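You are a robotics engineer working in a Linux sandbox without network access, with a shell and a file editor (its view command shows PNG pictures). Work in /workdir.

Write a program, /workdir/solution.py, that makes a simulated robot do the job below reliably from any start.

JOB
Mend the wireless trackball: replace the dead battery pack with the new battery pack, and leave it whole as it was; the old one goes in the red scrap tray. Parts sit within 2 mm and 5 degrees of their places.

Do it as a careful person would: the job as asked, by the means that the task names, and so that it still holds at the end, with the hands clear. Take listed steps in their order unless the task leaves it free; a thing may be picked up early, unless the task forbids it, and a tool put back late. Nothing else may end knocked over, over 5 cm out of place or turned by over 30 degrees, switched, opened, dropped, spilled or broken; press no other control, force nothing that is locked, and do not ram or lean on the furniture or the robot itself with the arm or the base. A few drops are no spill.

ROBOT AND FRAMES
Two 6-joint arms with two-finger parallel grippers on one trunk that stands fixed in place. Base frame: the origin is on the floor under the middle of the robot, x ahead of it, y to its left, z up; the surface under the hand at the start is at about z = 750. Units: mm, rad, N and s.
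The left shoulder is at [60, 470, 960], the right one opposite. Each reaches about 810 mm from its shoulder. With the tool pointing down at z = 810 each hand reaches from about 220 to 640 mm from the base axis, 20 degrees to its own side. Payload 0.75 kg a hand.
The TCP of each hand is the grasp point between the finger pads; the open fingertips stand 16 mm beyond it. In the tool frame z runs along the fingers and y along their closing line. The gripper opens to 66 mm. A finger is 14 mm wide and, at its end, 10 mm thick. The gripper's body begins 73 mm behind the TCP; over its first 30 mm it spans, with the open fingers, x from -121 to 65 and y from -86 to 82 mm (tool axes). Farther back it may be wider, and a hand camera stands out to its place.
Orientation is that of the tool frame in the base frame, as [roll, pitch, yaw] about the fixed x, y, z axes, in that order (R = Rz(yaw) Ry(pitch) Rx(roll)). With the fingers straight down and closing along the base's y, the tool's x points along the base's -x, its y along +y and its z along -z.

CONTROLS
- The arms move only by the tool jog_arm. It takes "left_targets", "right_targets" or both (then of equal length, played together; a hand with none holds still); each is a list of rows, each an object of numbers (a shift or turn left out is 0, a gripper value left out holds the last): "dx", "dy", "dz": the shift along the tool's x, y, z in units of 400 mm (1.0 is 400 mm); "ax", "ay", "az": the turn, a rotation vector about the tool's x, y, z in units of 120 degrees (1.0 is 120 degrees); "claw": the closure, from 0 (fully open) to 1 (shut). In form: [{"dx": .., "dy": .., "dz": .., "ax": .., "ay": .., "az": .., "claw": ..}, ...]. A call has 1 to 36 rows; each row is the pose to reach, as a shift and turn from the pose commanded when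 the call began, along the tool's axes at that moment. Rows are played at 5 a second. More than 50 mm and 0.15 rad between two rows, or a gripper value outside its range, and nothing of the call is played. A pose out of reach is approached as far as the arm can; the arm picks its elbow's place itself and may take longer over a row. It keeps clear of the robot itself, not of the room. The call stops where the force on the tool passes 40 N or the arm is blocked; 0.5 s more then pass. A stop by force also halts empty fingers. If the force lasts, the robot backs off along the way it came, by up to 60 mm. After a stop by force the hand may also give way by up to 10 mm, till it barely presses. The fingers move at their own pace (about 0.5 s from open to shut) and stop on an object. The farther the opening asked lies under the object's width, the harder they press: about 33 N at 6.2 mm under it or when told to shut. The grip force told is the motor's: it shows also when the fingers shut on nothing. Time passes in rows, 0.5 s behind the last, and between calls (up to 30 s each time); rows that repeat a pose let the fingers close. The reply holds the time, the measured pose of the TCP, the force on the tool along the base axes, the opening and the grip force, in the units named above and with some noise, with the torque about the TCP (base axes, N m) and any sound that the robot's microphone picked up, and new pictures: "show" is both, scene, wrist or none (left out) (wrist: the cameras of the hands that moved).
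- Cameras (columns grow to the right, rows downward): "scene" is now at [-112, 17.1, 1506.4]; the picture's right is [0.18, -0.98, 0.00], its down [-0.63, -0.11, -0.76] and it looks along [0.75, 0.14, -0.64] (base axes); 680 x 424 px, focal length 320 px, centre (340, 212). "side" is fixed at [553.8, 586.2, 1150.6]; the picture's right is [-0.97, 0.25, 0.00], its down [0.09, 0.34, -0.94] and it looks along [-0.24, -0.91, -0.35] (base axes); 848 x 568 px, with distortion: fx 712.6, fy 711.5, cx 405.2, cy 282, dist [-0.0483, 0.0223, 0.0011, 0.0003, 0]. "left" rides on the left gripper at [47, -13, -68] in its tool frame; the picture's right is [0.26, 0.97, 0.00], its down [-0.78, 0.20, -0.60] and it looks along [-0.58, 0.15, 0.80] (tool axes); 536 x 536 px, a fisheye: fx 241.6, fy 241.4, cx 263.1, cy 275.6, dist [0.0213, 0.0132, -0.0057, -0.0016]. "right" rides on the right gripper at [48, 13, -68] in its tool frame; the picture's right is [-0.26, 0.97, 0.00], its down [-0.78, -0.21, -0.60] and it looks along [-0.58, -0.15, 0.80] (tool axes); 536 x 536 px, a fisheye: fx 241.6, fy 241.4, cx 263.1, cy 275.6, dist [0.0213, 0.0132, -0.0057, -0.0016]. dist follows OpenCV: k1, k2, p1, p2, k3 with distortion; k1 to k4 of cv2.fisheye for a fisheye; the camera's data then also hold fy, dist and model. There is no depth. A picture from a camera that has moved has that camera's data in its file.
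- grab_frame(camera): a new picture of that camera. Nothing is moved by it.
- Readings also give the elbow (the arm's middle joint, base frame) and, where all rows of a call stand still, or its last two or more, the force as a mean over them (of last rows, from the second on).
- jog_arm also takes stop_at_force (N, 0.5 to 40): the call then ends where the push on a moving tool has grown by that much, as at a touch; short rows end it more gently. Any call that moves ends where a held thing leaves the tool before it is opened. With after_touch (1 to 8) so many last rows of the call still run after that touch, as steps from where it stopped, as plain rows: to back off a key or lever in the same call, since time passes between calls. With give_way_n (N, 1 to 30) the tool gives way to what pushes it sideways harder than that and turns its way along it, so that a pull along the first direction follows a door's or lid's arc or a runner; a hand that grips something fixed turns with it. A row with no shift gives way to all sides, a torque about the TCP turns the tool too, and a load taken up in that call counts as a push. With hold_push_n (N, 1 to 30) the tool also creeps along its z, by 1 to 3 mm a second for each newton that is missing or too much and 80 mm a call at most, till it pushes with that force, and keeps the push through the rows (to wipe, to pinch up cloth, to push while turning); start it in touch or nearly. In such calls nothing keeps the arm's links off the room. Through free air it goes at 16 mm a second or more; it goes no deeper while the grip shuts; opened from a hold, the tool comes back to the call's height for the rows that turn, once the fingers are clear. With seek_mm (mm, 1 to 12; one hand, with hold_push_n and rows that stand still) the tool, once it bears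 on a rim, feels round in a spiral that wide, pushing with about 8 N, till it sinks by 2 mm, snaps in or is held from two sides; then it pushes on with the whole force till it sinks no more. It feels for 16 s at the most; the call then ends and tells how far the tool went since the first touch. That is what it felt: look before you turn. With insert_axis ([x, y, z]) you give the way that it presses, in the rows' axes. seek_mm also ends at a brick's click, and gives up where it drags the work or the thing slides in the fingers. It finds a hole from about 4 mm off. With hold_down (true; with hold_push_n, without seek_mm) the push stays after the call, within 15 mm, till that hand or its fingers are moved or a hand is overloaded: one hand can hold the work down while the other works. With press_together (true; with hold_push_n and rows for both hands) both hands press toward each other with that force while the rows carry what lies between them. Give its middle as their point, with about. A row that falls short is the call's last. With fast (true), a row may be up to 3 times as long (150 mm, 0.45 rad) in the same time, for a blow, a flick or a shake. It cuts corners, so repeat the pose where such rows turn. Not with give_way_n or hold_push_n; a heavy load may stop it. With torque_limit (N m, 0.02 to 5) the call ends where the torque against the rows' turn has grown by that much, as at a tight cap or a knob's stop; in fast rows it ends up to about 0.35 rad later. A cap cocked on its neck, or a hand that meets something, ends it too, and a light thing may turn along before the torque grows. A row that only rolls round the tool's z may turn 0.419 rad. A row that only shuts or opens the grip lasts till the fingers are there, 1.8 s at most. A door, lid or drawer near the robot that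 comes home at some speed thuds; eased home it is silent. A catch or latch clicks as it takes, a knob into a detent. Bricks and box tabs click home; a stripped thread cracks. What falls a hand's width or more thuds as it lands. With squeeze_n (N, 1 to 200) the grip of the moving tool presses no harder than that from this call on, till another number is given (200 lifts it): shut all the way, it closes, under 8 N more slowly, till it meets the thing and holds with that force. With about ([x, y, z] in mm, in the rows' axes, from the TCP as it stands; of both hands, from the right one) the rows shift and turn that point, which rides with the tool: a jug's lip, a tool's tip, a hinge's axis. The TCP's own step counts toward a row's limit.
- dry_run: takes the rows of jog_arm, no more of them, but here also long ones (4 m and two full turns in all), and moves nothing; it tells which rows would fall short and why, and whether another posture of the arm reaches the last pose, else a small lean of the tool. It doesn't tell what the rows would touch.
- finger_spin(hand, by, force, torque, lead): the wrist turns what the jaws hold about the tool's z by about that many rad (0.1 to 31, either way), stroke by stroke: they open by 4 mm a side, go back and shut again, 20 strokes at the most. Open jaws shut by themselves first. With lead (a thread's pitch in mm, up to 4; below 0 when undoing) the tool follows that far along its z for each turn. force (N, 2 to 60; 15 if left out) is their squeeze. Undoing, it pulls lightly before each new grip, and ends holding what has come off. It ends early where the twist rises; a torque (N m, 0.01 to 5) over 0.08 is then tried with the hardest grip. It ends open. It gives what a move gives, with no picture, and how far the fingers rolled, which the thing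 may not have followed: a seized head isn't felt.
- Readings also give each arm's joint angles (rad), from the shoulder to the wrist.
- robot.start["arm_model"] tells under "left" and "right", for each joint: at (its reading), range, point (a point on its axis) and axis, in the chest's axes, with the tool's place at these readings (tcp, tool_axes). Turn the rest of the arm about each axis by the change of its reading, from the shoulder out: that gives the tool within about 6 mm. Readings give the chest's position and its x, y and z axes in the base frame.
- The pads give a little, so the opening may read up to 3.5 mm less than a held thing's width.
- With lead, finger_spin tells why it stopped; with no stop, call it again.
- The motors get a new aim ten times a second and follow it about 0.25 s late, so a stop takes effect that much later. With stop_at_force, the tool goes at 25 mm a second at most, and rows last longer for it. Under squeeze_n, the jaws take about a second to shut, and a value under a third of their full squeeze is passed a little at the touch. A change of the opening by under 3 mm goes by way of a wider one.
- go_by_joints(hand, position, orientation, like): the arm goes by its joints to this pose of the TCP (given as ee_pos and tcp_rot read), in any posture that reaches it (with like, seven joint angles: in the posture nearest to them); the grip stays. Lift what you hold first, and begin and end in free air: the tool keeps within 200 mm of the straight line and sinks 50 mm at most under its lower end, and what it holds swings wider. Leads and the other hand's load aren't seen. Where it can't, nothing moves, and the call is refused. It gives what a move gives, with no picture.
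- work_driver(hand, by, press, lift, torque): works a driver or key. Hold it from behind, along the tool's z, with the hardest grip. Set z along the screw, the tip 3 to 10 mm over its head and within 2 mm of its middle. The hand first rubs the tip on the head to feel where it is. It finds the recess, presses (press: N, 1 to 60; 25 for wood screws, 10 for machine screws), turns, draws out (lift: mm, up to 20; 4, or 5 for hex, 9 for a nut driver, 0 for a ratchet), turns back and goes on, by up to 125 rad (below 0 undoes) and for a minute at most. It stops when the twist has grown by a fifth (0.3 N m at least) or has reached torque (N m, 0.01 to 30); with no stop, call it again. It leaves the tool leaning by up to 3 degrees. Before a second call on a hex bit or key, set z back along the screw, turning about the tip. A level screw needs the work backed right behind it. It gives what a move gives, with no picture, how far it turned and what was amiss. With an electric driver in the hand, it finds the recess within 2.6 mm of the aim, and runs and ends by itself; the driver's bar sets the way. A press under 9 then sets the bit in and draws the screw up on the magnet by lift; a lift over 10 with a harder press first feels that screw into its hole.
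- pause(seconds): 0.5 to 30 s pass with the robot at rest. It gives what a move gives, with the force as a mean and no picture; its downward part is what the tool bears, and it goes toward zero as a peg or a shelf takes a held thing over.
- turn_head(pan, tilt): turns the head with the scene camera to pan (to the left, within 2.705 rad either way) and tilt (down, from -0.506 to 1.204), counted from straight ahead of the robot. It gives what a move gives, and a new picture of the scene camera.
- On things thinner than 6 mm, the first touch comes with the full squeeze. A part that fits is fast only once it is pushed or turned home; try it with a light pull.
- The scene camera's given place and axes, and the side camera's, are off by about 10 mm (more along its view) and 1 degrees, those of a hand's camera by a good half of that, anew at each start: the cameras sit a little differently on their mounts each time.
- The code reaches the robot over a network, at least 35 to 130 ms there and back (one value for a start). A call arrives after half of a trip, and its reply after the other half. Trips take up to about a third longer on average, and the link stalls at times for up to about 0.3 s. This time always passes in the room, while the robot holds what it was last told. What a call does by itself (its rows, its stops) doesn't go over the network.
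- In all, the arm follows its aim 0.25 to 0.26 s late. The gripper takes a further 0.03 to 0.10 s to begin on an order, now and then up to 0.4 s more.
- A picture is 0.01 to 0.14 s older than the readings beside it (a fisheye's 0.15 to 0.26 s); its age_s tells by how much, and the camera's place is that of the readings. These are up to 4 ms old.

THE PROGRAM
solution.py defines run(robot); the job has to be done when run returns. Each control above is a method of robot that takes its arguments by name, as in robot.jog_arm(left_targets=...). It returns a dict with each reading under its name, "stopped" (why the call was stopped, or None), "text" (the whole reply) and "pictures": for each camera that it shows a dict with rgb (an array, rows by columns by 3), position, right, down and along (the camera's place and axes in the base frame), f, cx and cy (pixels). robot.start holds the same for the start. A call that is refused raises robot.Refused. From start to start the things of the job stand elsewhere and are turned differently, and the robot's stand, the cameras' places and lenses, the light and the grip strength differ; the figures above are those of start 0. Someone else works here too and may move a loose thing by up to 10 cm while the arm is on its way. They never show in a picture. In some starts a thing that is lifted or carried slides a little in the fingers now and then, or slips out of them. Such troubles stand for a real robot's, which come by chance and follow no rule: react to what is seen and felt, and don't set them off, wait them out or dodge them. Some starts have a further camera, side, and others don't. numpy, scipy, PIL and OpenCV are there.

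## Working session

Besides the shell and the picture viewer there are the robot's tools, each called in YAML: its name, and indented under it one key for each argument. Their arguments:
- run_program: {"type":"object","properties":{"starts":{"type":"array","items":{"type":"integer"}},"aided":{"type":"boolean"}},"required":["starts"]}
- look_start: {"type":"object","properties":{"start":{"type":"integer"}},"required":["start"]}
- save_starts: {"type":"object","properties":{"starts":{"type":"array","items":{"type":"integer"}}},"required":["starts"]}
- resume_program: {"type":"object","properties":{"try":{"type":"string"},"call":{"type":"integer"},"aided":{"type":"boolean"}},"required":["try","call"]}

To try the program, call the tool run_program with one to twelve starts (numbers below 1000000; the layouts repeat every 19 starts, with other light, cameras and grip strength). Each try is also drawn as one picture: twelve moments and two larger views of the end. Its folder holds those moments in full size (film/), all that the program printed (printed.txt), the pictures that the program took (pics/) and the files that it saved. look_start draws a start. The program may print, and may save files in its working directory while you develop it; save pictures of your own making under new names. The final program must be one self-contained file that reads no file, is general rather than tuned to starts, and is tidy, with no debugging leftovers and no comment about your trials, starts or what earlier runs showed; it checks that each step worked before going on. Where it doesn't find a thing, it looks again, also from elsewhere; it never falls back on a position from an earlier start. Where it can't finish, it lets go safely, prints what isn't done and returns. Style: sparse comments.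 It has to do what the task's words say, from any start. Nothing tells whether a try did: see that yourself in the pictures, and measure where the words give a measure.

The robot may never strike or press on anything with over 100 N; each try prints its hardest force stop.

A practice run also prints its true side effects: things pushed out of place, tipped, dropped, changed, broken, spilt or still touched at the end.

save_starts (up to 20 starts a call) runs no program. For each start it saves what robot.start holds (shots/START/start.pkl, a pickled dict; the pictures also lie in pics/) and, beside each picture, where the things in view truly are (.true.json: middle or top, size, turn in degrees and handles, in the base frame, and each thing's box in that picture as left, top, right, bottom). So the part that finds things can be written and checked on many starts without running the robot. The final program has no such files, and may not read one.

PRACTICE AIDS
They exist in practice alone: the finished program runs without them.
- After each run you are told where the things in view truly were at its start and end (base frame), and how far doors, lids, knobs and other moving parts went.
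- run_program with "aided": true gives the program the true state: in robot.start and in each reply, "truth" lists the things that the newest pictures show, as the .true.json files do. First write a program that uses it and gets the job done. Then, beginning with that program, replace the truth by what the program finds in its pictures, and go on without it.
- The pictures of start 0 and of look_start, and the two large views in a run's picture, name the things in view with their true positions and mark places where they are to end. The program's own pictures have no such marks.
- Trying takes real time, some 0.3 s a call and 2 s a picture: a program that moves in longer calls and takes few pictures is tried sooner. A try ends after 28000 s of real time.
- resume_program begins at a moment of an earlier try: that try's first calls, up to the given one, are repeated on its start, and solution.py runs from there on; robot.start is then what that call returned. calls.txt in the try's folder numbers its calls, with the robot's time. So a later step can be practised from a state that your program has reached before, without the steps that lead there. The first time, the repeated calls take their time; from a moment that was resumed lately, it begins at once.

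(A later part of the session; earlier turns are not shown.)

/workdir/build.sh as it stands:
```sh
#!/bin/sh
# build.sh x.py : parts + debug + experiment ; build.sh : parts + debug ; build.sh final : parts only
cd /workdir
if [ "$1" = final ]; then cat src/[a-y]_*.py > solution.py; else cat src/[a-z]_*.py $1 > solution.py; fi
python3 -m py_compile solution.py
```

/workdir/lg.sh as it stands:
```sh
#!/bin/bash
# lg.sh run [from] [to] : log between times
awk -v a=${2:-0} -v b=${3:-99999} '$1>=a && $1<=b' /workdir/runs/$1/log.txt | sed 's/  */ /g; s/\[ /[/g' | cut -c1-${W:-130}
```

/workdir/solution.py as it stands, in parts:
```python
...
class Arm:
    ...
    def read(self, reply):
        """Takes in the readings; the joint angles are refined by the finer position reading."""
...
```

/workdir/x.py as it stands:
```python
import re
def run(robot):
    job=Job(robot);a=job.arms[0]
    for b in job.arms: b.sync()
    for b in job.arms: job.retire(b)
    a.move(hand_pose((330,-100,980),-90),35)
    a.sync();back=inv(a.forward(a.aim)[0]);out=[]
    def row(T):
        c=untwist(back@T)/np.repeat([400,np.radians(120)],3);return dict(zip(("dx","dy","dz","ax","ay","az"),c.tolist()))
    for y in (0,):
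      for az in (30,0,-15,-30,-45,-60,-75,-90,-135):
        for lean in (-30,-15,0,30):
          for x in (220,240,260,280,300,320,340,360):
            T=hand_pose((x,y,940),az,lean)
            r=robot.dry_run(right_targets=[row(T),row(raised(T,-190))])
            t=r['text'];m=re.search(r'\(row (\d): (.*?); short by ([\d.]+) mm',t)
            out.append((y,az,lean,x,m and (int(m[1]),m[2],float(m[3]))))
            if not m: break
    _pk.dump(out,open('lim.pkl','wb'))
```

```bash
cd /workdir; for f in runs/0[345]*/printed.txt; do grep -q 'test drop' $f || grep -H 'left the tool\|slipped' $f; done | cut -c6-110; ls -d runs/0[345]* | wc -l;  W=125 ./lg.sh 058_start1 209 270 | grep 'dead\|TROUBLE' | grep -v '==' | head -14;  W=125 ./lg.sh 058_start1 640 760 | grep 'dead\|TROUBLE' | grep -v '==' | head -12
```

```text
040_start1011/printed.txt:While taking off the cover: the right arm was stopped: stopped in row 10 (right
041_start1014/printed.txt:While fitting the new pack: the left arm was stopped: stopped in row 8 (left ha
049_start1016/printed.txt:While fitting the new pack: the right arm was stopped: stopped in row 8 (right 
051_start1041/printed.txt:While closing the cover: the right arm was stopped: stopped in row 4 (right han
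055_start9/printed.txt:While taking off the cover: the left arm was stopped: stopped in row 13 (left hand
122
 209.7 ** TROUBLE test drop
 222.6 sight r dead pack [417.9 -29. 771.7] [-4. -21. 3.] perched q [0.11, 0.58, 0.49] #44 2.6s b [0 13 -18 -34 21 -1]
 228.4 sight r dead pack NONE q [0.22, 0.44, 0.43] #48 2.9s b [0 14 -17 -32 19 20]
 228.4 ** TROUBLE the dead pack is not where it was
 242.1 sight r dead pack [419.7 -27.5 769.9] [1. -19. 2.] perched q [0.3, 0.56, 0.46] #55 3.0s b [0 19 -29 -35 27 21]
 247.9 sight r dead pack [421.1 -27. 771.3] [1. -15. 1.] perched q [0.31, 0.62, 0.46] #59 2.7s b [0 20 -28 -34 27 25]
 252.5 sight r dead pack [396.7 -31.7 762. ] [0. -90. 0.] q [0.31, 0.6, 0.51] #62 2.6s b [0 18 -27 -34 23 25]
 257.8 sight r dead pack NONE q [0.09, 0.46, 0.43] #65 2.3s b [0 17 -28 -33 21 26]
 257.8 ** TROUBLE the dead pack is not where it was
 646.2 ** TROUBLE the fingers did not shut on the dead pack
 660.9 sight r dead pack [454.3 -34.1 773.7] [15. 10. -104.] perched q [0.35, 0.82, 0.62] #218 2.8s b [0 48 -83 -40 41 33]
 666.6 sight r dead pack [456.3 -32. 772.3] [13. 7. -104.] perched q [0.67, 0.85, 0.71] #222 2.3s b [0 49 -81 -40 41 34]
 671.2 sight r dead pack [456.9 -29.9 770.5] [17. 7. -105.] perched q [0.66, 0.57, 0.51] #225 2.9s b [0 46 -79 -39 37 36]
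 676.5 sight r dead pack [456.5 -28.9 770. ] [15. 4. -107.] perched q [0.7, 0.53, 0.5] #228 2.4s b [0 44 -78 -35 39 38]
 753.8 ** TROUBLE test drop
```

```bash
cd /workdir; diff -r src_v4 src | grep -v '^[0-9]\|^---' | cut -c1-140; ./build.sh final; awk 'length>120' solution.py | wc -l; python3 -m pyflakes solution.py 2>/dev/null; grep -n 'open(\|pickle\|truth\|LEANS' solution.py; wc -l solution.py; md5sum solution.py
```

```text
diff -r src_v4/d_arm.py src/d_arm.py
<                    (abs(roll) - 2.3) / .5, .9 - gap / 40, 2 * any(is_near(T, other, 40, .3) for other in self.barred))
>                    (abs(roll) - 2.3) / .5, .9 - gap / 40, 2 * any(is_near(T, other, 80, .3) for other in self.barred))
<                 if q is None or abs(q - path[-1]).max() > .45:
>                 if q is None or abs(q - path[-1]).max() > .7:
>             self.barred.append(goal)
>         way_back = aims[::-1] + [self.aim] * 3
>         if push is None and norm((self.pose - goal)[:3, 3]) > 18:
>             self.barred.append(goal)
>             self.play(way_back)
>             raise Trouble(f"something is in the {self.side} hand's way")
diff -r src_v4/e_things.py src/e_things.py
< LEANS = -30, 50
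<         tip = apply(pose, self.tip) if len(self.widths) == 1 else pose[:3, 3] - UP * 1.5
>         by_middle = len(self.widths) > 1 or pose[2, 2] < -.5
>         tip = pose[:3, 3] - UP * 1.5 if by_middle else apply(pose, self.tip)
<             short = lean - np.clip(lean, *LEANS)
>             short = lean - np.clip(lean, -30, 60 if (rest @ grasp @ TIP)[2, 3] > 25 else 50)
<                 options.append((rest[2, 2] - (abs(short) > 18) * abs(short) / 5, rest, release))
>                 options.append((rest[2, 2] - (abs(short) > 24) * abs(short) / 5, rest, release))
> 
>     def skims(self, hand, body):
>         """Whether a leaning gripper's body comes down close to anything."""
>         points = apply(hand, GRIPPER)
>         return any((self.at(gaps, points[points[:, 2] < DESK_Z + height]) < least).any()
>                    for gaps, height, least in ((self.to_things, 48, 30), (body, 60, 30), (self.to_tall, 100, 70)))
diff -r src_v4/f_job.py src/f_job.py
<         self.cover = Thing("cover", cover_grids(), [56.4], (0, 9, -6), COVER_SEAT, [(-90, 0, 0), (180, 0, 0)])
>         self.cover = Thing("cover", cover_grids(), [56.4], (0, 9, -6), COVER_SEAT, [(-90, 0, 0), (162, 0, 0)])
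<     def perches(self, part, guesses, centre):
<         """Poses to fit from for a part that may have fallen on something."""
>     def mishaps(self, part, guesses, centre):
>         """More poses to fit a fallen part from, and whether each is perched on something."""
>         for _, pose in guesses[:3] if part is self.cover else []:
>             for yaw in np.arange(1, 8) * np.pi / 4:
>                 yield frame(pose[:3, 3], rot(UP * yaw) @ pose[:3, :3]), False
<                 yield frame(pose[:3, 3] + 8 * UP, rot(.4 * tilt) @ pose[:3, :3])
>                 yield frame(pose[:3, 3] + 8 * UP, rot(.4 * tilt) @ pose[:3, :3]), True
<                     yield self.body.pose @ planar(*PACK_SEAT[:2, 3] + shift[:2], yaw, 21)
>                     yield self.body.pose @ planar(*PACK_SEAT[:2, 3] + shift[:2], yaw, 21), True
<             for perch in self.perches(thing, guesses, centre):
<                 if thing.fallen and max(found.share for found in tries) < .88:
<                     tries.append(arm.gauge(pic, thing.mesh, perch, 8, True))
>             for pose, perched in self.mishaps(thing, guesses, centre) if thing.fallen else []:
>                 if max(found.share for found in tries) < .88:
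>                     tries.append(arm.gauge(pic, thing.mesh, pose, 8, perched))
>         thing.fallen = thing.seat is not None
<                 strain = arm.strain(place @ release @ arm.grasp) if room > 5 else 1
>                 hand = place @ release @ arm.grasp
>                 strain = arm.strain(hand) if room > 5 else 1
<                     cost += chart.crowding(place @ release @ arm.grasp) + 2 * (y > 0 and abs(x) < 80)
>                     cost += chart.crowding(hand) + 4 * chart.skims(hand, beside) + 2 * (y > 0 and abs(x) < 80)
<         self.carry(arm, arm.pose, OVER_BALL, 10)
>         self.carry(arm, arm.pose, OVER_BALL + 5 + 20 * part.fallen, 10)
<         self.carry(arm, place @ release @ arm.grasp, OVER_BALL)
>         self.carry(arm, place @ release @ arm.grasp, OVER_BALL + 20 * part.fallen)
<         self.let_go(arm)
>         self.let_go(arm)
<         self.let_go(arm)
>         self.let_go(arm)
<                 self.let_go(arm)
>                 self.let_go(arm)
<         return any(self.attempt(step, name) for _ in range(18) if self.losses < 3)
>         return any(self.attempt(step, name) for _ in range(24) if self.losses < 3)
0
1548 solution.py
78e7685f9880160cc3f439340d91f589  solution.py
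```

```bash
cd /workdir && md5sum solution.py && wc -l solution.py && cp solution.py final_v5.py && rm -rf src_v5 && cp -r src src_v5 && python3 -c "import ast;ast.parse(open('solution.py').read());print('ok')" && grep -n "open(\|imwrite\|truth\|pickle" solution.py | head
```

```text
78e7685f9880160cc3f439340d91f589  solution.py
1548 solution.py
ok
```

run_program:
  starts: [1048,1049,1050,1051,1052,1053,1054,1055,1056,1057,1058,1059]

```text
start 1048: the program ran to its end; ended at 389 s after 257 calls; force stops 0; side effects: none; picture: runs/059_start1048/film.png
truly, at the start (base frame, mm): wireless trackball middle [383.0, 10.0, 772.0], turned -124.0 degrees; new battery pack middle [392.0, 152.0, 757.0], turned 169.0 degrees; palm cover middle [358.0, 27.0, 775.0], turned -124.0 degrees; red scrap tray top [390.0, -135.0, 754.0], turned -90.0 degrees; scrap tray middle [390.0, -135.0, 760.0], turned -90.0 degrees; instruction card middle [375.0, -269.0, 751.0], turned -92.0 degrees; lid middle [670.0, 45.0, 960.0], turned -90.0 degrees; mug middle [610.0, 145.0, 797.0], turned -150.0 degrees; sponge middle [568.0, 275.0, 766.0]; water bottle middle [670.0, 45.0, 856.0], turned -90.0 degrees
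truly, at the end (base frame, mm): wireless trackball middle [388.0, 17.0, 772.0], turned -121.0 degrees; new battery pack middle [368.0, 29.0, 765.0], turned -120.0 degrees; palm cover middle [362.0, 33.0, 775.0], turned -121.0 degrees; dead battery pack middle [392.0, -136.0, 761.0], turned -2.0 degrees; red scrap tray top [390.0, -135.0, 754.0], turned -90.0 degrees; instruction card middle [375.0, -269.0, 751.0], turned -92.0 degrees; scrap tray middle [390.0, -135.0, 760.0], turned -90.0 degrees; sponge middle [568.0, 275.0, 766.0]; red game controller right stick middle [621.0, 419.0, 801.0], turned to 0.0 degrees (shut -22.0, open 22.0); cross screwdriver middle [575.0, -265.0, 765.0], turned -76.0 degrees; red game controller middle [607.0, 445.0, 771.0], turned -90.0 degrees
truly, parts that move: red game controller right stick turns from -22 (shut) to 22 (open) degrees: 0 at the start, 0 to 0 on the way, 0 at the end; red game controller left stick turns from -22 (shut) to 22 (open) degrees: 0 at the start, 0 to 0 on the way, 0 at the end; red game controller direction pad slides from 0 (shut) to 2 (open) mm: -0 at the start, -0 to -0 on the way, -0 at the end; print button slides from 0 (shut) to 2 (open) mm: -0 at the start, -0 to -0 on the way, -0 at the end; red game controller button 2 slides from 0 (shut) to 2 (open) mm: -0 at the start, -0 to -0 on the way, -0 at the end; top pedestal drawer slides from 0 (shut) to 455 (open) mm: 0 at the start, 0 to 0 on the way, 0 at the end; red game controller button 3 slides from 0 (shut) to 2 (open) mm: -0 at the start, -0 to -0 on the way, -0 at the end; red game controller button 4 slides from 0 (shut) to 2 (open) mm: -0 at the start, -0 to -0 on the way, -0 at the end
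Done.

start 1049: the program ran to its end; ended at 490 s after 330 calls; force stops 0; side effects: none; picture: runs/059_start1049/film.png
truly, at the start (base frame, mm): wireless trackball middle [450.0, -55.0, 772.0], turned -88.0 degrees; new battery pack middle [397.0, 98.0, 757.0], turned 83.0 degrees; palm cover middle [419.0, -56.0, 775.0], turned -88.0 degrees; red scrap tray top [440.0, -185.0, 754.0], turned -90.0 degrees; scrap tray middle [440.0, -185.0, 760.0], turned -90.0 degrees; instruction card middle [432.0, -350.0, 751.0], turned -97.0 degrees; sponge middle [618.0, 225.0, 766.0]; mug middle [660.0, 95.0, 797.0], turned -150.0 degrees; lid middle [720.0, -5.0, 960.0], turned -90.0 degrees; water bottle middle [720.0, -5.0, 856.0], turned -90.0 degrees
truly, at the end (base frame, mm): wireless trackball middle [450.0, -62.0, 772.0], turned -85.0 degrees; new battery pack middle [426.0, -64.0, 765.0], turned -85.0 degrees; palm cover middle [419.0, -65.0, 775.0], turned -86.0 degrees; dead battery pack middle [441.0, -184.0, 761.0], turned -3.0 degrees; red scrap tray top [440.0, -185.0, 754.0], turned -90.0 degrees; instruction card middle [432.0, -350.0, 751.0], turned -97.0 degrees; scrap tray middle [440.0, -185.0, 760.0], turned -90.0 degrees; cross screwdriver middle [625.0, -315.0, 765.0], turned -76.0 degrees
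truly, parts that move: top pedestal drawer slides from 0 (shut) to 455 (open) mm: 0 at the start, 0 to 0 on the way, 0 at the end; print button slides from 0 (shut) to 2 (open) mm: -0 at the start, -0 to -0 on the way, -0 at the end; red game controller right stick turns from -22 (shut) to 22 (open) degrees: 0 at the start, 0 to 0 on the way, 0 at the end; red game controller button 3 slides from 0 (shut) to 2 (open) mm: -0 at the start, -0 to -0 on the way, -0 at the end; red game controller button 2 slides from 0 (shut) to 2 (open) mm: -0 at the start, -0 to -0 on the way, -0 at the end; red game controller button 4 slides from 0 (shut) to 2 (open) mm: -0 at the start, -0 to -0 on the way, -0 at the end; red game controller button 1 slides from 0 (shut) to 2 (open) mm: -0 at the start, -0 to -0 on the way, -0 at the end
While closing the cover: the right hand cannot reach [568. -87. 788.]
Done.

start 1050: the program ran to its end; ended at 475 s after 326 calls; force stops 0; side effects: none; picture: runs/059_start1050/film.png
truly, at the start (base frame, mm): wireless trackball middle [481.0, -56.0, 772.0], turned -88.0 degrees; new battery pack middle [518.0, 12.0, 757.0], turned -159.0 degrees; palm cover middle [450.0, -58.0, 775.0], turned -88.0 degrees; red scrap tray top [440.0, -185.0, 754.0], turned -90.0 degrees; scrap tray middle [440.0, -185.0, 760.0], turned -90.0 degrees; instruction card middle [473.0, -332.0, 751.0], turned -94.0 degrees; sponge middle [618.0, 225.0, 766.0]; mug middle [660.0, 95.0, 797.0], turned -150.0 degrees; lid middle [720.0, -5.0, 960.0], turned -90.0 degrees; water bottle middle [720.0, -5.0, 856.0], turned -90.0 degrees
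truly, at the end (base frame, mm): wireless trackball middle [483.0, -62.0, 772.0], turned -89.0 degrees; new battery pack middle [459.0, -62.0, 765.0], turned -89.0 degrees; palm cover middle [452.0, -62.0, 775.0], turned -90.0 degrees; dead battery pack middle [442.0, -183.0, 761.0], turned 1.0 degrees; red scrap tray top [440.0, -185.0, 754.0], turned -90.0 degrees; instruction card middle [473.0, -332.0, 751.0], turned -94.0 degrees; scrap tray middle [440.0, -185.0, 760.0], turned -90.0 degrees; cross screwdriver middle [625.0, -315.0, 765.0], turned -76.0 degrees
truly, parts that move: top pedestal drawer slides from 0 (shut) to 455 (open) mm: 0 at the start, 0 to 0 on the way, 0 at the end; print button slides from 0 (shut) to 2 (open) mm: -0 at the start, -0 to -0 on the way, -0 at the end; red game controller right stick turns from -22 (shut) to 22 (open) degrees: 0 at the start, 0 to 0 on the way, 0 at the end; label printer lid turns from 0 (shut) to 105 (open) degrees: -0 at the start, -0 to -0 on the way, -0 at the end; red game controller button 2 slides from 0 (shut) to 2 (open) mm: -0 at the start, -0 to -0 on the way, -0 at the end; red game controller home button slides from 0 (shut) to 2 (open) mm: -0 at the start, -0 to -0 on the way, -0 at the end; red game controller button 3 slides from 0 (shut) to 2 (open) mm: -0 at the start, -0 to -0 on the way, -0 at the end; red game controller button 4 slides from 0 (shut) to 2 (open) mm: -0 at the start, -0 to -0 on the way, -0 at the end
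Done.

start 1051: the program ran to its end; ended at 370 s after 272 calls; force stops 0; side effects: none; picture: runs/059_start1051/film.png
truly, at the start (base frame, mm): wireless trackball middle [395.0, 40.0, 772.0], turned -93.0 degrees; new battery pack middle [322.0, 136.0, 757.0], turned -139.0 degrees; palm cover middle [364.0, 41.0, 775.0], turned -93.0 degrees; red scrap tray top [332.0, -86.0, 754.0], turned -21.0 degrees; scrap tray middle [332.0, -86.0, 760.0], turned -21.0 degrees; instruction card middle [359.0, -254.0, 751.0], turned -91.0 degrees; lid middle [620.0, 45.0, 960.0], turned -90.0 degrees; mug middle [560.0, 145.0, 797.0], turned -150.0 degrees; sponge middle [518.0, 275.0, 766.0]; cross screwdriver middle [525.0, -265.0, 765.0], turned -76.0 degrees; water bottle middle [620.0, 45.0, 856.0], turned -90.0 degrees; game case middle [600.0, -86.0, 785.0], turned -101.0 degrees; game case middle [600.0, -83.0, 771.0], turned -84.0 degrees; game case middle [600.0, -80.0, 757.0], turned -95.0 degrees; print button middle [632.0, 254.0, 803.0], slid to -0.0 (shut 0.0, open 2.0); red game controller button 3 middle [580.0, 393.0, 791.0], slid to -0.0 (shut 0.0, open 2.0)
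truly, at the end (base frame, mm): wireless trackball middle [395.0, 43.0, 772.0], turned -95.0 degrees; new battery pack middle [371.0, 45.0, 765.0], turned -95.0 degrees; palm cover middle [365.0, 46.0, 775.0], turned -95.0 degrees; dead battery pack middle [333.0, -87.0, 761.0], turned -179.0 degrees; red scrap tray top [332.0, -86.0, 754.0], turned -21.0 degrees; instruction card middle [359.0, -254.0, 751.0], turned -91.0 degrees; sponge middle [518.0, 275.0, 766.0]; red game controller right stick middle [571.0, 419.0, 801.0], turned to 0.0 degrees (shut -22.0, open 22.0); red game controller direction pad middle [570.0, 471.0, 794.0], slid to -0.0 (shut 0.0, open 2.0); red game controller middle [557.0, 445.0, 771.0], turned -90.0 degrees; cross screwdriver middle [525.0, -265.0, 765.0], turned -76.0 degrees; red game controller left stick middle [594.0, 497.0, 796.0], turned to 0.0 degrees (shut -22.0, open 22.0); scrap tray middle [332.0, -86.0, 760.0], turned -21.0 degrees; marker pen middle [525.0, 610.0, 759.0], turned -102.0 degrees; print button middle [632.0, 254.0, 803.0], slid to -0.0 (shut 0.0, open 2.0); mug middle [560.0, 145.0, 797.0], turned -150.0 degrees
truly, parts that move: print button slides from 0 (shut) to 2 (open) mm: -0 at the start, -0 to -0 on the way, -0 at the end; red game controller button 3 slides from 0 (shut) to 2 (open) mm: -0 at the start, -0 to -0 on the way, -0 at the end; red game controller button 2 slides from 0 (shut) to 2 (open) mm: -0 at the start, -0 to -0 on the way, -0 at the end; red game controller right stick turns from -22 (shut) to 22 (open) degrees: 0 at the start, 0 to 0 on the way, 0 at the end; red game controller direction pad slides from 0 (shut) to 2 (open) mm: -0 at the start, -0 to -0 on the way, -0 at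 the end; red game controller left stick turns from -22 (shut) to 22 (open) degrees: 0 at the start, 0 to 0 on the way, 0 at the end; red game controller right shoulder button slides from 0 (shut) to 2 (open) mm: -0 at the start, -0 to -0 on the way, -0 at the end; screen cleaner spray bottle trigger turns from 0 (shut) to 20 (open) degrees: -0 at the start, -0 to -0 on the way, -0 at the end
While fitting the new pack: the new pack is not where it was
Done.

start 1052: the program ran to its end; ended at 375 s after 263 calls; force stops 0; side effects: none; picture: runs/059_start1052/film.png
truly, at the start (base frame, mm): wireless trackball middle [378.0, -26.0, 772.0], turned -116.0 degrees; new battery pack middle [398.0, 65.0, 757.0], turned 44.0 degrees; palm cover middle [351.0, -13.0, 775.0], turned -116.0 degrees; red scrap tray top [355.0, -184.0, 754.0], turned -40.0 degrees; scrap tray middle [355.0, -184.0, 760.0], turned -40.0 degrees; lid middle [620.0, -55.0, 960.0], turned -90.0 degrees; instruction card middle [354.0, -373.0, 751.0], turned -102.0 degrees; water bottle middle [620.0, -55.0, 856.0], turned -90.0 degrees; game case middle [600.0, -186.0, 785.0], turned -101.0 degrees; game case middle [600.0, -183.0, 771.0], turned -84.0 degrees; game case middle [600.0, -180.0, 757.0], turned -95.0 degrees; cross screwdriver middle [525.0, -365.0, 765.0], turned -76.0 degrees; mug middle [560.0, 45.0, 797.0], turned -150.0 degrees; sponge middle [518.0, 175.0, 766.0]
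truly, at the end (base frame, mm): wireless trackball middle [373.0, -28.0, 772.0], turned -117.0 degrees; new battery pack middle [352.0, -17.0, 765.0], turned -117.0 degrees; palm cover middle [346.0, -14.0, 775.0], turned -118.0 degrees; dead battery pack middle [357.0, -184.0, 761.0], turned 4.0 degrees; red scrap tray top [355.0, -184.0, 754.0], turned -40.0 degrees; instruction card middle [354.0, -373.0, 751.0], turned -102.0 degrees; scrap tray middle [355.0, -184.0, 760.0], turned -40.0 degrees; cross screwdriver middle [525.0, -365.0, 765.0], turned -76.0 degrees; red game controller right stick middle [571.0, 319.0, 801.0], turned to 0.0 degrees (shut -22.0, open 22.0); marker pen middle [525.0, 510.0, 759.0], turned -102.0 degrees; red game controller middle [557.0, 345.0, 771.0], turned -90.0 degrees; sponge middle [518.0, 175.0, 766.0]
truly, parts that move: red game controller direction pad slides from 0 (shut) to 2 (open) mm: -0 at the start, -0 to -0 on the way, -0 at the end; red game controller right stick turns from -22 (shut) to 22 (open) degrees: 0 at the start, 0 to 0 on the way, 0 at the end; red game controller left stick turns from -22 (shut) to 22 (open) degrees: 0 at the start, 0 to 0 on the way, 0 at the end; print button slides from 0 (shut) to 2 (open) mm: -0 at the start, -0 to -0 on the way, -0 at the end; red game controller button 3 slides from 0 (shut) to 2 (open) mm: -0 at the start, -0 to -0 on the way, -0 at the end; red game controller button 2 slides from 0 (shut) to 2 (open) mm: -0 at the start, -0 to -0 on the way, -0 at the end; red game controller right trigger button slides from 0 (shut) to 4 (open) mm: -0 at the start, -0 to -0 on the way, -0 at the end; label printer lid turns from 0 (shut) to 105 (open) degrees: -0 at the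 start, -0 to -0 on the way, -0 at the end
Done.

start 1053: the program ran to its end; ended at 553 s after 373 calls; force stops 0; side effects: none; picture: runs/059_start1053/film.png
truly, at the start (base frame, mm): wireless trackball middle [439.0, -1.0, 772.0], turned -91.0 degrees; new battery pack middle [467.0, 143.0, 757.0], turned 2.0 degrees; palm cover middle [409.0, 0.0, 775.0], turned -91.0 degrees; red scrap tray top [390.0, -135.0, 754.0], turned -90.0 degrees; scrap tray middle [390.0, -135.0, 760.0], turned -90.0 degrees; instruction card middle [389.0, -301.0, 751.0], turned -92.0 degrees; lid middle [670.0, 45.0, 960.0], turned -90.0 degrees; mug middle [610.0, 145.0, 797.0], turned -150.0 degrees; sponge middle [568.0, 275.0, 766.0]; cross screwdriver middle [575.0, -265.0, 765.0], turned -76.0 degrees; water bottle middle [670.0, 45.0, 856.0], turned -90.0 degrees; game case middle [650.0, -86.0, 785.0], turned -101.0 degrees; print button middle [682.0, 254.0, 803.0], slid to -0.0 (shut 0.0, open 2.0); game case middle [650.0, -83.0, 771.0], turned -84.0 degrees; game case middle [650.0, -80.0, 757.0], turned -95.0 degrees
truly, at the end (base frame, mm): wireless trackball middle [441.0, 9.0, 772.0], turned -87.0 degrees; new battery pack middle [417.0, 8.0, 765.0], turned -87.0 degrees; palm cover middle [411.0, 8.0, 775.0], turned -88.0 degrees; dead battery pack middle [392.0, -135.0, 761.0], turned -3.0 degrees; red scrap tray top [390.0, -135.0, 754.0], turned -90.0 degrees; instruction card middle [389.0, -301.0, 751.0], turned -92.0 degrees; scrap tray middle [390.0, -135.0, 760.0], turned -90.0 degrees; sponge middle [568.0, 275.0, 766.0]; red game controller right stick middle [621.0, 419.0, 801.0], turned to 0.0 degrees (shut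 -22.0, open 22.0); cross screwdriver middle [575.0, -265.0, 765.0], turned -76.0 degrees; red game controller middle [607.0, 445.0, 771.0], turned -90.0 degrees
truly, parts that move: print button slides from 0 (shut) to 2 (open) mm: -0 at the start, -0 to -0 on the way, -0 at the end; red game controller right stick turns from -22 (shut) to 22 (open) degrees: 0 at the start, 0 to 0 on the way, 0 at the end; red game controller left stick turns from -22 (shut) to 22 (open) degrees: 0 at the start, 0 to 0 on the way, 0 at the end; red game controller direction pad slides from 0 (shut) to 2 (open) mm: -0 at the start, -0 to -0 on the way, -0 at the end; label printer lid turns from 0 (shut) to 105 (open) degrees: -0 at the start, -0 to -0 on the way, -0 at the end; red game controller button 3 slides from 0 (shut) to 2 (open) mm: -0 at the start, -0 to -0 on the way, -0 at the end; red game controller button 2 slides from 0 (shut) to 2 (open) mm: -0 at the start, -0 to -0 on the way, -0 at the end; red game controller button 4 slides from 0 (shut) to 2 (open) mm: -0 at the start, -0 to -0 on the way, -0 at the end
While fitting the new pack: the left arm was stopped: stopped in row 8 (left hand): the held thing left the tool; the commanded pose is now the measured one
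Done.

start 1054: the program ran to its end; ended at 360 s after 255 calls; force stops 0; side effects: none; picture: runs/059_start1054/film.png
truly, at the start (base frame, mm): wireless trackball middle [411.0, -33.0, 772.0], turned -100.0 degrees; new battery pack middle [349.0, 63.0, 757.0], turned -125.0 degrees; palm cover middle [381.0, -27.0, 775.0], turned -100.0 degrees; red scrap tray top [390.0, -135.0, 754.0], turned -90.0 degrees; scrap tray middle [390.0, -135.0, 760.0], turned -90.0 degrees; instruction card middle [402.0, -293.0, 751.0], turned -95.0 degrees; cross screwdriver middle [575.0, -265.0, 765.0], turned -76.0 degrees; lid middle [670.0, 45.0, 960.0], turned -90.0 degrees; mug middle [610.0, 145.0, 797.0], turned -150.0 degrees; sponge middle [568.0, 275.0, 766.0]; game case middle [650.0, -86.0, 785.0], turned -101.0 degrees; game case middle [650.0, -83.0, 771.0], turned -84.0 degrees; water bottle middle [670.0, 45.0, 856.0], turned -90.0 degrees; game case middle [650.0, -80.0, 757.0], turned -95.0 degrees; print button middle [682.0, 254.0, 803.0], slid to -0.0 (shut 0.0, open 2.0); red game controller button 2 middle [641.0, 382.0, 789.0], slid to -0.0 (shut 0.0, open 2.0)
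truly, at the end (base frame, mm): wireless trackball middle [411.0, -35.0, 772.0], turned -97.0 degrees; new battery pack middle [388.0, -32.0, 765.0], turned -97.0 degrees; palm cover middle [381.0, -31.0, 775.0], turned -96.0 degrees; dead battery pack middle [389.0, -135.0, 761.0], turned -7.0 degrees; red scrap tray top [390.0, -135.0, 754.0], turned -90.0 degrees; instruction card middle [402.0, -293.0, 751.0], turned -95.0 degrees; scrap tray middle [390.0, -135.0, 760.0], turned -90.0 degrees; sponge middle [568.0, 275.0, 766.0]; red game controller right stick middle [621.0, 419.0, 801.0], turned to 0.0 degrees (shut -22.0, open 22.0); cross screwdriver middle [575.0, -265.0, 765.0], turned -76.0 degrees; red game controller middle [607.0, 445.0, 771.0], turned -90.0 degrees; red game controller left stick middle [644.0, 497.0, 796.0], turned to 0.0 degrees (shut -22.0, open 22.0); marker pen middle [575.0, 610.0, 759.0], turned -102.0 degrees
truly, parts that move: print button slides from 0 (shut) to 2 (open) mm: -0 at the start, -0 to -0 on the way, -0 at the end; red game controller button 2 slides from 0 (shut) to 2 (open) mm: -0 at the start, -0 to -0 on the way, -0 at the end; red game controller right stick turns from -22 (shut) to 22 (open) degrees: 0 at the start, 0 to 0 on the way, 0 at the end; red game controller direction pad slides from 0 (shut) to 2 (open) mm: -0 at the start, -0 to -0 on the way, -0 at the end; red game controller left stick turns from -22 (shut) to 22 (open) degrees: 0 at the start, 0 to 0 on the way, 0 at the end; top pedestal drawer slides from 0 (shut) to 455 (open) mm: 0 at the start, 0 to 0 on the way, 0 at the end
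Done.

start 1055: the program ran to its end; ended at 484 s after 331 calls; force stops 0; side effects: none; picture: runs/059_start1055/film.png
truly, at the start (base frame, mm): wireless trackball middle [346.0, -65.0, 772.0], turned -131.0 degrees; new battery pack middle [231.0, -43.0, 757.0], turned -88.0 degrees; palm cover middle [323.0, -45.0, 775.0], turned -131.0 degrees; red scrap tray top [290.0, -185.0, 754.0], turned -90.0 degrees; lid middle [570.0, -5.0, 960.0], turned -90.0 degrees; water bottle middle [570.0, -5.0, 856.0], turned -90.0 degrees; mug middle [510.0, 95.0, 797.0], turned -150.0 degrees; sponge middle [468.0, 225.0, 766.0]; cross screwdriver middle [475.0, -315.0, 765.0], turned -76.0 degrees; scrap tray middle [290.0, -185.0, 760.0], turned -90.0 degrees; game case middle [550.0, -136.0, 785.0], turned -101.0 degrees; game case middle [550.0, -133.0, 771.0], turned -84.0 degrees; instruction card middle [327.0, -317.0, 751.0], turned -91.0 degrees; print button middle [582.0, 204.0, 803.0], slid to -0.0 (shut 0.0, open 2.0); game case middle [550.0, -130.0, 757.0], turned -95.0 degrees; screen cleaner spray bottle trigger middle [740.0, 49.0, 930.0], turned to -0.0 degrees (shut 0.0, open 20.0)
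truly, at the end (base frame, mm): wireless trackball middle [350.0, -59.0, 772.0], turned -136.0 degrees; new battery pack middle [333.0, -42.0, 765.0], turned -135.0 degrees; palm cover middle [329.0, -37.0, 775.0], turned -136.0 degrees; dead battery pack middle [290.0, -185.0, 761.0], turned 60.0 degrees; red scrap tray top [290.0, -186.0, 754.0], turned -90.0 degrees; instruction card middle [327.0, -317.0, 751.0], turned -91.0 degrees; scrap tray middle [290.0, -186.0, 760.0], turned -90.0 degrees; red game controller right stick middle [521.0, 369.0, 801.0], turned to 0.0 degrees (shut -22.0, open 22.0); cross screwdriver middle [475.0, -315.0, 765.0], turned -76.0 degrees; red game controller middle [507.0, 395.0, 771.0], turned -90.0 degrees; red game controller left stick middle [544.0, 447.0, 796.0], turned to 0.0 degrees (shut -22.0, open 22.0); marker pen middle [475.0, 560.0, 759.0], turned -102.0 degrees; sponge middle [468.0, 225.0, 766.0]; drive duplicator middle [600.0, 550.0, 779.0], turned -90.0 degrees; solid state drive middle [500.0, 685.0, 753.0], turned -104.0 degrees; game case middle [550.0, -136.0, 785.0], turned -101.0 degrees
truly, parts that move: print button slides from 0 (shut) to 2 (open) mm: -0 at the start, -0 to -0 on the way, -0 at the end; screen cleaner spray bottle trigger turns from 0 (shut) to 20 (open) degrees: -0 at the start, -0 to -0 on the way, -0 at the end; red game controller right stick turns from -22 (shut) to 22 (open) degrees: 0 at the start, 0 to 0 on the way, 0 at the end; red game controller direction pad slides from 0 (shut) to 2 (open) mm: -0 at the start, -0 to -0 on the way, -0 at the end; red game controller left stick turns from -22 (shut) to 22 (open) degrees: 0 at the start, 0 to 0 on the way, 0 at the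 end; red game controller right shoulder button slides from 0 (shut) to 2 (open) mm: -0 at the start, -0 to -0 on the way, -0 at the end; red game controller right trigger button slides from 0 (shut) to 4 (open) mm: -0 at the start, -0 to -0 on the way, -0 at the end; label printer lid turns from 0 (shut) to 105 (open) degrees: -0 at the start, -0 to -0 on the way, -0 at the end
While fitting the new pack: the right arm was stopped: stopped in row 5 (right hand): the held thing left the tool; the commanded pose is now the measured one
Done.

start 1056: the program ran to its end; ended at 353 s after 244 calls; force stops 0; side effects: none; picture: runs/059_start1056/film.png
truly, at the start (base frame, mm): wireless trackball middle [326.0, -31.0, 772.0], turned -54.0 degrees; new battery pack middle [303.0, 225.0, 757.0], turned -38.0 degrees; palm cover middle [301.0, -49.0, 775.0], turned -54.0 degrees; red scrap tray top [267.0, 99.0, 754.0], turned 3.0 degrees; lid middle [620.0, 45.0, 960.0], turned -90.0 degrees; instruction card middle [349.0, -231.0, 751.0], turned -110.0 degrees; scrap tray middle [267.0, 99.0, 760.0], turned 3.0 degrees; game case middle [600.0, -86.0, 785.0], turned -101.0 degrees; water bottle middle [620.0, 45.0, 856.0], turned -90.0 degrees; game case middle [600.0, -83.0, 771.0], turned -84.0 degrees; cross screwdriver middle [525.0, -265.0, 765.0], turned -76.0 degrees; game case middle [600.0, -80.0, 757.0], turned -95.0 degrees; mug middle [560.0, 145.0, 797.0], turned -150.0 degrees; sponge middle [518.0, 275.0, 766.0]; print button middle [632.0, 254.0, 803.0], slid to -0.0 (shut 0.0, open 2.0)
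truly, at the end (base frame, mm): wireless trackball middle [327.0, -38.0, 772.0], turned -56.0 degrees; new battery pack middle [307.0, -52.0, 765.0], turned -55.0 degrees; palm cover middle [301.0, -55.0, 775.0], turned -56.0 degrees; dead battery pack middle [267.0, 99.0, 761.0], turned 127.0 degrees; red scrap tray top [267.0, 99.0, 754.0], turned 3.0 degrees; instruction card middle [349.0, -231.0, 751.0], turned -110.0 degrees; sponge middle [518.0, 275.0, 766.0]; red game controller right stick middle [571.0, 419.0, 801.0], turned to 0.0 degrees (shut -22.0, open 22.0); cross screwdriver middle [525.0, -265.0, 765.0], turned -76.0 degrees; scrap tray middle [267.0, 99.0, 760.0], turned 3.0 degrees; red game controller middle [557.0, 445.0, 771.0], turned -90.0 degrees; red game controller left stick middle [594.0, 497.0, 796.0], turned to 0.0 degrees (shut -22.0, open 22.0)
truly, parts that move: print button slides from 0 (shut) to 2 (open) mm: -0 at the start, -0 to -0 on the way, -0 at the end; red game controller right stick turns from -22 (shut) to 22 (open) degrees: 0 at the start, 0 to 0 on the way, 0 at the end; red game controller left stick turns from -22 (shut) to 22 (open) degrees: 0 at the start, 0 to 0 on the way, 0 at the end; red game controller button 3 slides from 0 (shut) to 2 (open) mm: -0 at the start, -0 to -0 on the way, -0 at the end; red game controller direction pad slides from 0 (shut) to 2 (open) mm: -0 at the start, -0 to -0 on the way, -0 at the end; label printer lid turns from 0 (shut) to 105 (open) degrees: -0 at the start, -0 to -0 on the way, -0 at the end; red game controller button 2 slides from 0 (shut) to 2 (open) mm: -0 at the start, -0 to -0 on the way, -0 at the end; red game controller right trigger button slides from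 0 (shut) to 4 (open) mm: -0 at the start, -0 to -0 on the way, -0 at the end
Done.

start 1057: the program ran to its end; ended at 452 s after 315 calls; force stops 0; side effects: none; picture: runs/059_start1057/film.png
truly, at the start (base frame, mm): wireless trackball middle [297.0, 78.0, 772.0], turned -96.0 degrees; new battery pack middle [413.0, -62.0, 757.0], turned 47.0 degrees; palm cover middle [266.0, 81.0, 775.0], turned -96.0 degrees; red scrap tray top [290.0, -135.0, 754.0], turned -90.0 degrees; scrap tray middle [290.0, -135.0, 760.0], turned -90.0 degrees; lid middle [570.0, 45.0, 960.0], turned -90.0 degrees; game case middle [550.0, -86.0, 785.0], turned -101.0 degrees; game case middle [550.0, -83.0, 771.0], turned -84.0 degrees; water bottle middle [570.0, 45.0, 856.0], turned -90.0 degrees; cross screwdriver middle [475.0, -265.0, 765.0], turned -76.0 degrees; game case middle [550.0, -80.0, 757.0], turned -95.0 degrees; instruction card middle [308.0, -302.0, 751.0], turned -89.0 degrees; mug middle [510.0, 145.0, 797.0], turned -150.0 degrees; sponge middle [468.0, 275.0, 766.0]; print button middle [582.0, 254.0, 803.0], slid to -0.0 (shut 0.0, open 2.0); red game controller button 3 middle [530.0, 393.0, 791.0], slid to -0.0 (shut 0.0, open 2.0)
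truly, at the end (base frame, mm): wireless trackball middle [297.0, 80.0, 772.0], turned -98.0 degrees; new battery pack middle [273.0, 84.0, 765.0], turned -98.0 degrees; palm cover middle [266.0, 84.0, 775.0], turned -98.0 degrees; dead battery pack middle [293.0, -140.0, 761.0], turned 180.0 degrees; red scrap tray top [290.0, -136.0, 754.0], turned -90.0 degrees; instruction card middle [308.0, -302.0, 751.0], turned -89.0 degrees; red game controller right stick middle [521.0, 419.0, 801.0], turned to 0.0 degrees (shut -22.0, open 22.0); sponge middle [468.0, 275.0, 766.0]; red game controller middle [507.0, 445.0, 771.0], turned -90.0 degrees; cross screwdriver middle [475.0, -265.0, 765.0], turned -76.0 degrees; red game controller left stick middle [544.0, 497.0, 796.0], turned to 0.0 degrees (shut -22.0, open 22.0); scrap tray middle [290.0, -136.0, 760.0], turned -90.0 degrees; red game controller right trigger button middle [562.0, 396.0, 760.0], slid to -0.0 (shut 0.0, open 4.0); marker pen middle [475.0, 610.0, 759.0], turned -102.0 degrees; print button middle [582.0, 254.0, 803.0], slid to -0.0 (shut 0.0, open 2.0); mug middle [510.0, 145.0, 797.0], turned -150.0 degrees
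truly, parts that move: print button slides from 0 (shut) to 2 (open) mm: -0 at the start, -0 to -0 on the way, -0 at the end; red game controller button 3 slides from 0 (shut) to 2 (open) mm: -0 at the start, -0 to -0 on the way, -0 at the end; red game controller right stick turns from -22 (shut) to 22 (open) degrees: 0 at the start, 0 to 0 on the way, 0 at the end; label printer lid turns from 0 (shut) to 105 (open) degrees: -0 at the start, -0 to -0 on the way, -0 at the end; red game controller direction pad slides from 0 (shut) to 2 (open) mm: -0 at the start, -0 to -0 on the way, -0 at the end; red game controller left stick turns from -22 (shut) to 22 (open) degrees: 0 at the start, 0 to 0 on the way, 0 at the end; clone button slides from 0 (shut) to 2 (open) mm: -0 at the start, -0 to -0 on the way, -0 at the end; red game controller button 2 slides from 0 (shut) to 2 (open) mm: -0 at the start, -0 to -0 on the way, -0 at the end
While fitting the new pack: the left hand cannot reach [412. -61. 816.]
While fitting the new pack: the new pack is not where it was
Done.

start 1058: the program ran to its end; ended at 356 s after 253 calls; force stops 0; side effects: none; picture: runs/059_start1058/film.png
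truly, at the start (base frame, mm): wireless trackball middle [406.0, -59.0, 772.0], turned -104.0 degrees; new battery pack middle [269.0, -28.0, 757.0], turned 163.0 degrees; palm cover middle [376.0, -52.0, 775.0], turned -104.0 degrees; red scrap tray top [340.0, -185.0, 754.0], turned -90.0 degrees; scrap tray middle [340.0, -185.0, 760.0], turned -90.0 degrees; instruction card middle [363.0, -328.0, 751.0], turned -95.0 degrees; lid middle [620.0, -5.0, 960.0], turned -90.0 degrees; cross screwdriver middle [525.0, -315.0, 765.0], turned -76.0 degrees; mug middle [560.0, 95.0, 797.0], turned -150.0 degrees; water bottle middle [620.0, -5.0, 856.0], turned -90.0 degrees; game case middle [600.0, -136.0, 785.0], turned -101.0 degrees; sponge middle [518.0, 225.0, 766.0]; game case middle [600.0, -133.0, 771.0], turned -84.0 degrees; game case middle [600.0, -130.0, 757.0], turned -95.0 degrees; print button middle [632.0, 204.0, 803.0], slid to -0.0 (shut 0.0, open 2.0); label printer lid middle [709.0, 230.0, 833.0], turned to -0.0 degrees (shut 0.0, open 105.0)
truly, at the end (base frame, mm): wireless trackball middle [406.0, -59.0, 772.0], turned -105.0 degrees; new battery pack middle [383.0, -53.0, 765.0], turned -105.0 degrees; palm cover middle [377.0, -51.0, 775.0], turned -105.0 degrees; dead battery pack middle [340.0, -184.0, 761.0], turned 13.0 degrees; red scrap tray top [340.0, -185.0, 754.0], turned -90.0 degrees; instruction card middle [363.0, -328.0, 751.0], turned -95.0 degrees; scrap tray middle [340.0, -185.0, 760.0], turned -90.0 degrees; cross screwdriver middle [525.0, -315.0, 765.0], turned -76.0 degrees; red game controller right stick middle [571.0, 369.0, 801.0], turned to 0.0 degrees (shut -22.0, open 22.0); red game controller middle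 [557.0, 395.0, 771.0], turned -90.0 degrees; marker pen middle [525.0, 560.0, 759.0], turned -102.0 degrees; sponge middle [518.0, 225.0, 766.0]; red game controller left stick middle [594.0, 447.0, 796.0], turned to 0.0 degrees (shut -22.0, open 22.0)
truly, parts that move: print button slides from 0 (shut) to 2 (open) mm: -0 at the start, -0 to -0 on the way, -0 at the end; label printer lid turns from 0 (shut) to 105 (open) degrees: -0 at the start, -0 to -0 on the way, -0 at the end; red game controller right stick turns from -22 (shut) to 22 (open) degrees: 0 at the start, 0 to 0 on the way, 0 at the end; red game controller left stick turns from -22 (shut) to 22 (open) degrees: 0 at the start, 0 to 0 on the way, 0 at the end; red game controller right shoulder button slides from 0 (shut) to 2 (open) mm: -0 at the start, -0 to -0 on the way, -0 at the end; red game controller right trigger button slides from 0 (shut) to 4 (open) mm: -0 at the start, -0 to -0 on the way, -0 at the end; red game controller direction pad slides from 0 (shut) to 2 (open) mm: -0 at the start, -0 to -0 on the way, -0 at the end; red game controller button 2 slides from 0 (shut) to 2 (open) mm: -0 at the start, -0 to -0 on the way, -0 at the end
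Done.

start 1059: the program ran to its end; ended at 405 s after 291 calls; force stops 0; side effects: none; picture: runs/059_start1059/film.png
truly, at the start (base frame, mm): wireless trackball middle [420.0, -36.0, 772.0], turned -96.0 degrees; new battery pack middle [431.0, 93.0, 757.0], turned -172.0 degrees; palm cover middle [390.0, -33.0, 775.0], turned -96.0 degrees; red scrap tray top [288.0, -97.0, 754.0], turned -177.0 degrees; scrap tray middle [288.0, -97.0, 760.0], turned -177.0 degrees; lid middle [620.0, -5.0, 960.0], turned -90.0 degrees; sponge middle [518.0, 225.0, 766.0]; mug middle [560.0, 95.0, 797.0], turned -150.0 degrees; instruction card middle [344.0, -358.0, 751.0], turned -90.0 degrees; game case middle [600.0, -136.0, 785.0], turned -101.0 degrees; cross screwdriver middle [525.0, -315.0, 765.0], turned -76.0 degrees; water bottle middle [620.0, -5.0, 856.0], turned -90.0 degrees; game case middle [600.0, -133.0, 771.0], turned -84.0 degrees; print button middle [632.0, 204.0, 803.0], slid to -0.0 (shut 0.0, open 2.0); game case middle [600.0, -130.0, 757.0], turned -95.0 degrees; red game controller right stick middle [571.0, 369.0, 801.0], turned to 0.0 degrees (shut -22.0, open 22.0)
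truly, at the end (base frame, mm): wireless trackball middle [417.0, -42.0, 772.0], turned -94.0 degrees; new battery pack middle [393.0, -41.0, 765.0], turned -94.0 degrees; palm cover middle [387.0, -40.0, 775.0], turned -95.0 degrees; dead battery pack middle [289.0, -97.0, 761.0], turned 58.0 degrees; red scrap tray top [288.0, -97.0, 754.0], turned -177.0 degrees; instruction card middle [344.0, -358.0, 751.0], turned -90.0 degrees; cross screwdriver middle [525.0, -315.0, 765.0], turned -76.0 degrees; red game controller right stick middle [571.0, 369.0, 801.0], turned to 0.0 degrees (shut -22.0, open 22.0); scrap tray middle [288.0, -97.0, 760.0], turned -177.0 degrees; red game controller middle [557.0, 395.0, 771.0], turned -90.0 degrees; sponge middle [518.0, 225.0, 766.0]; marker pen middle [525.0, 560.0, 759.0], turned -102.0 degrees; red game controller left stick middle [594.0, 447.0, 796.0], turned to 0.0 degrees (shut -22.0, open 22.0); red game controller right shoulder button middle [614.0, 346.0, 773.0], slid to -0.0 (shut 0.0, open 2.0); red game controller right trigger button middle [612.0, 346.0, 760.0], slid to -0.0 (shut 0.0, open 4.0)
truly, parts that move: print button slides from 0 (shut) to 2 (open) mm: -0 at the start, -0 to -0 on the way, -0 at the end; red game controller right stick turns from -22 (shut) to 22 (open) degrees: 0 at the start, 0 to 0 on the way, 0 at the end; label printer lid turns from 0 (shut) to 105 (open) degrees: -0 at the start, -0 to -0 on the way, -0 at the end; red game controller direction pad slides from 0 (shut) to 2 (open) mm: -0 at the start, -0 to -0 on the way, -0 at the end; red game controller left stick turns from -22 (shut) to 22 (open) degrees: 0 at the start, 0 to 0 on the way, 0 at the end; clone button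 slides from 0 (shut) to 2 (open) mm: -0 at the start, -0 to -0 on the way, -0 at the end; red game controller button 2 slides from 0 (shut) to 2 (open) mm: -0 at the start, -0 to -0 on the way, -0 at the end; red game controller button 3 slides from 0 (shut) to 2 (open) mm: -0 at the start, -0 to -0 on the way, -0 at the end
Done.
```

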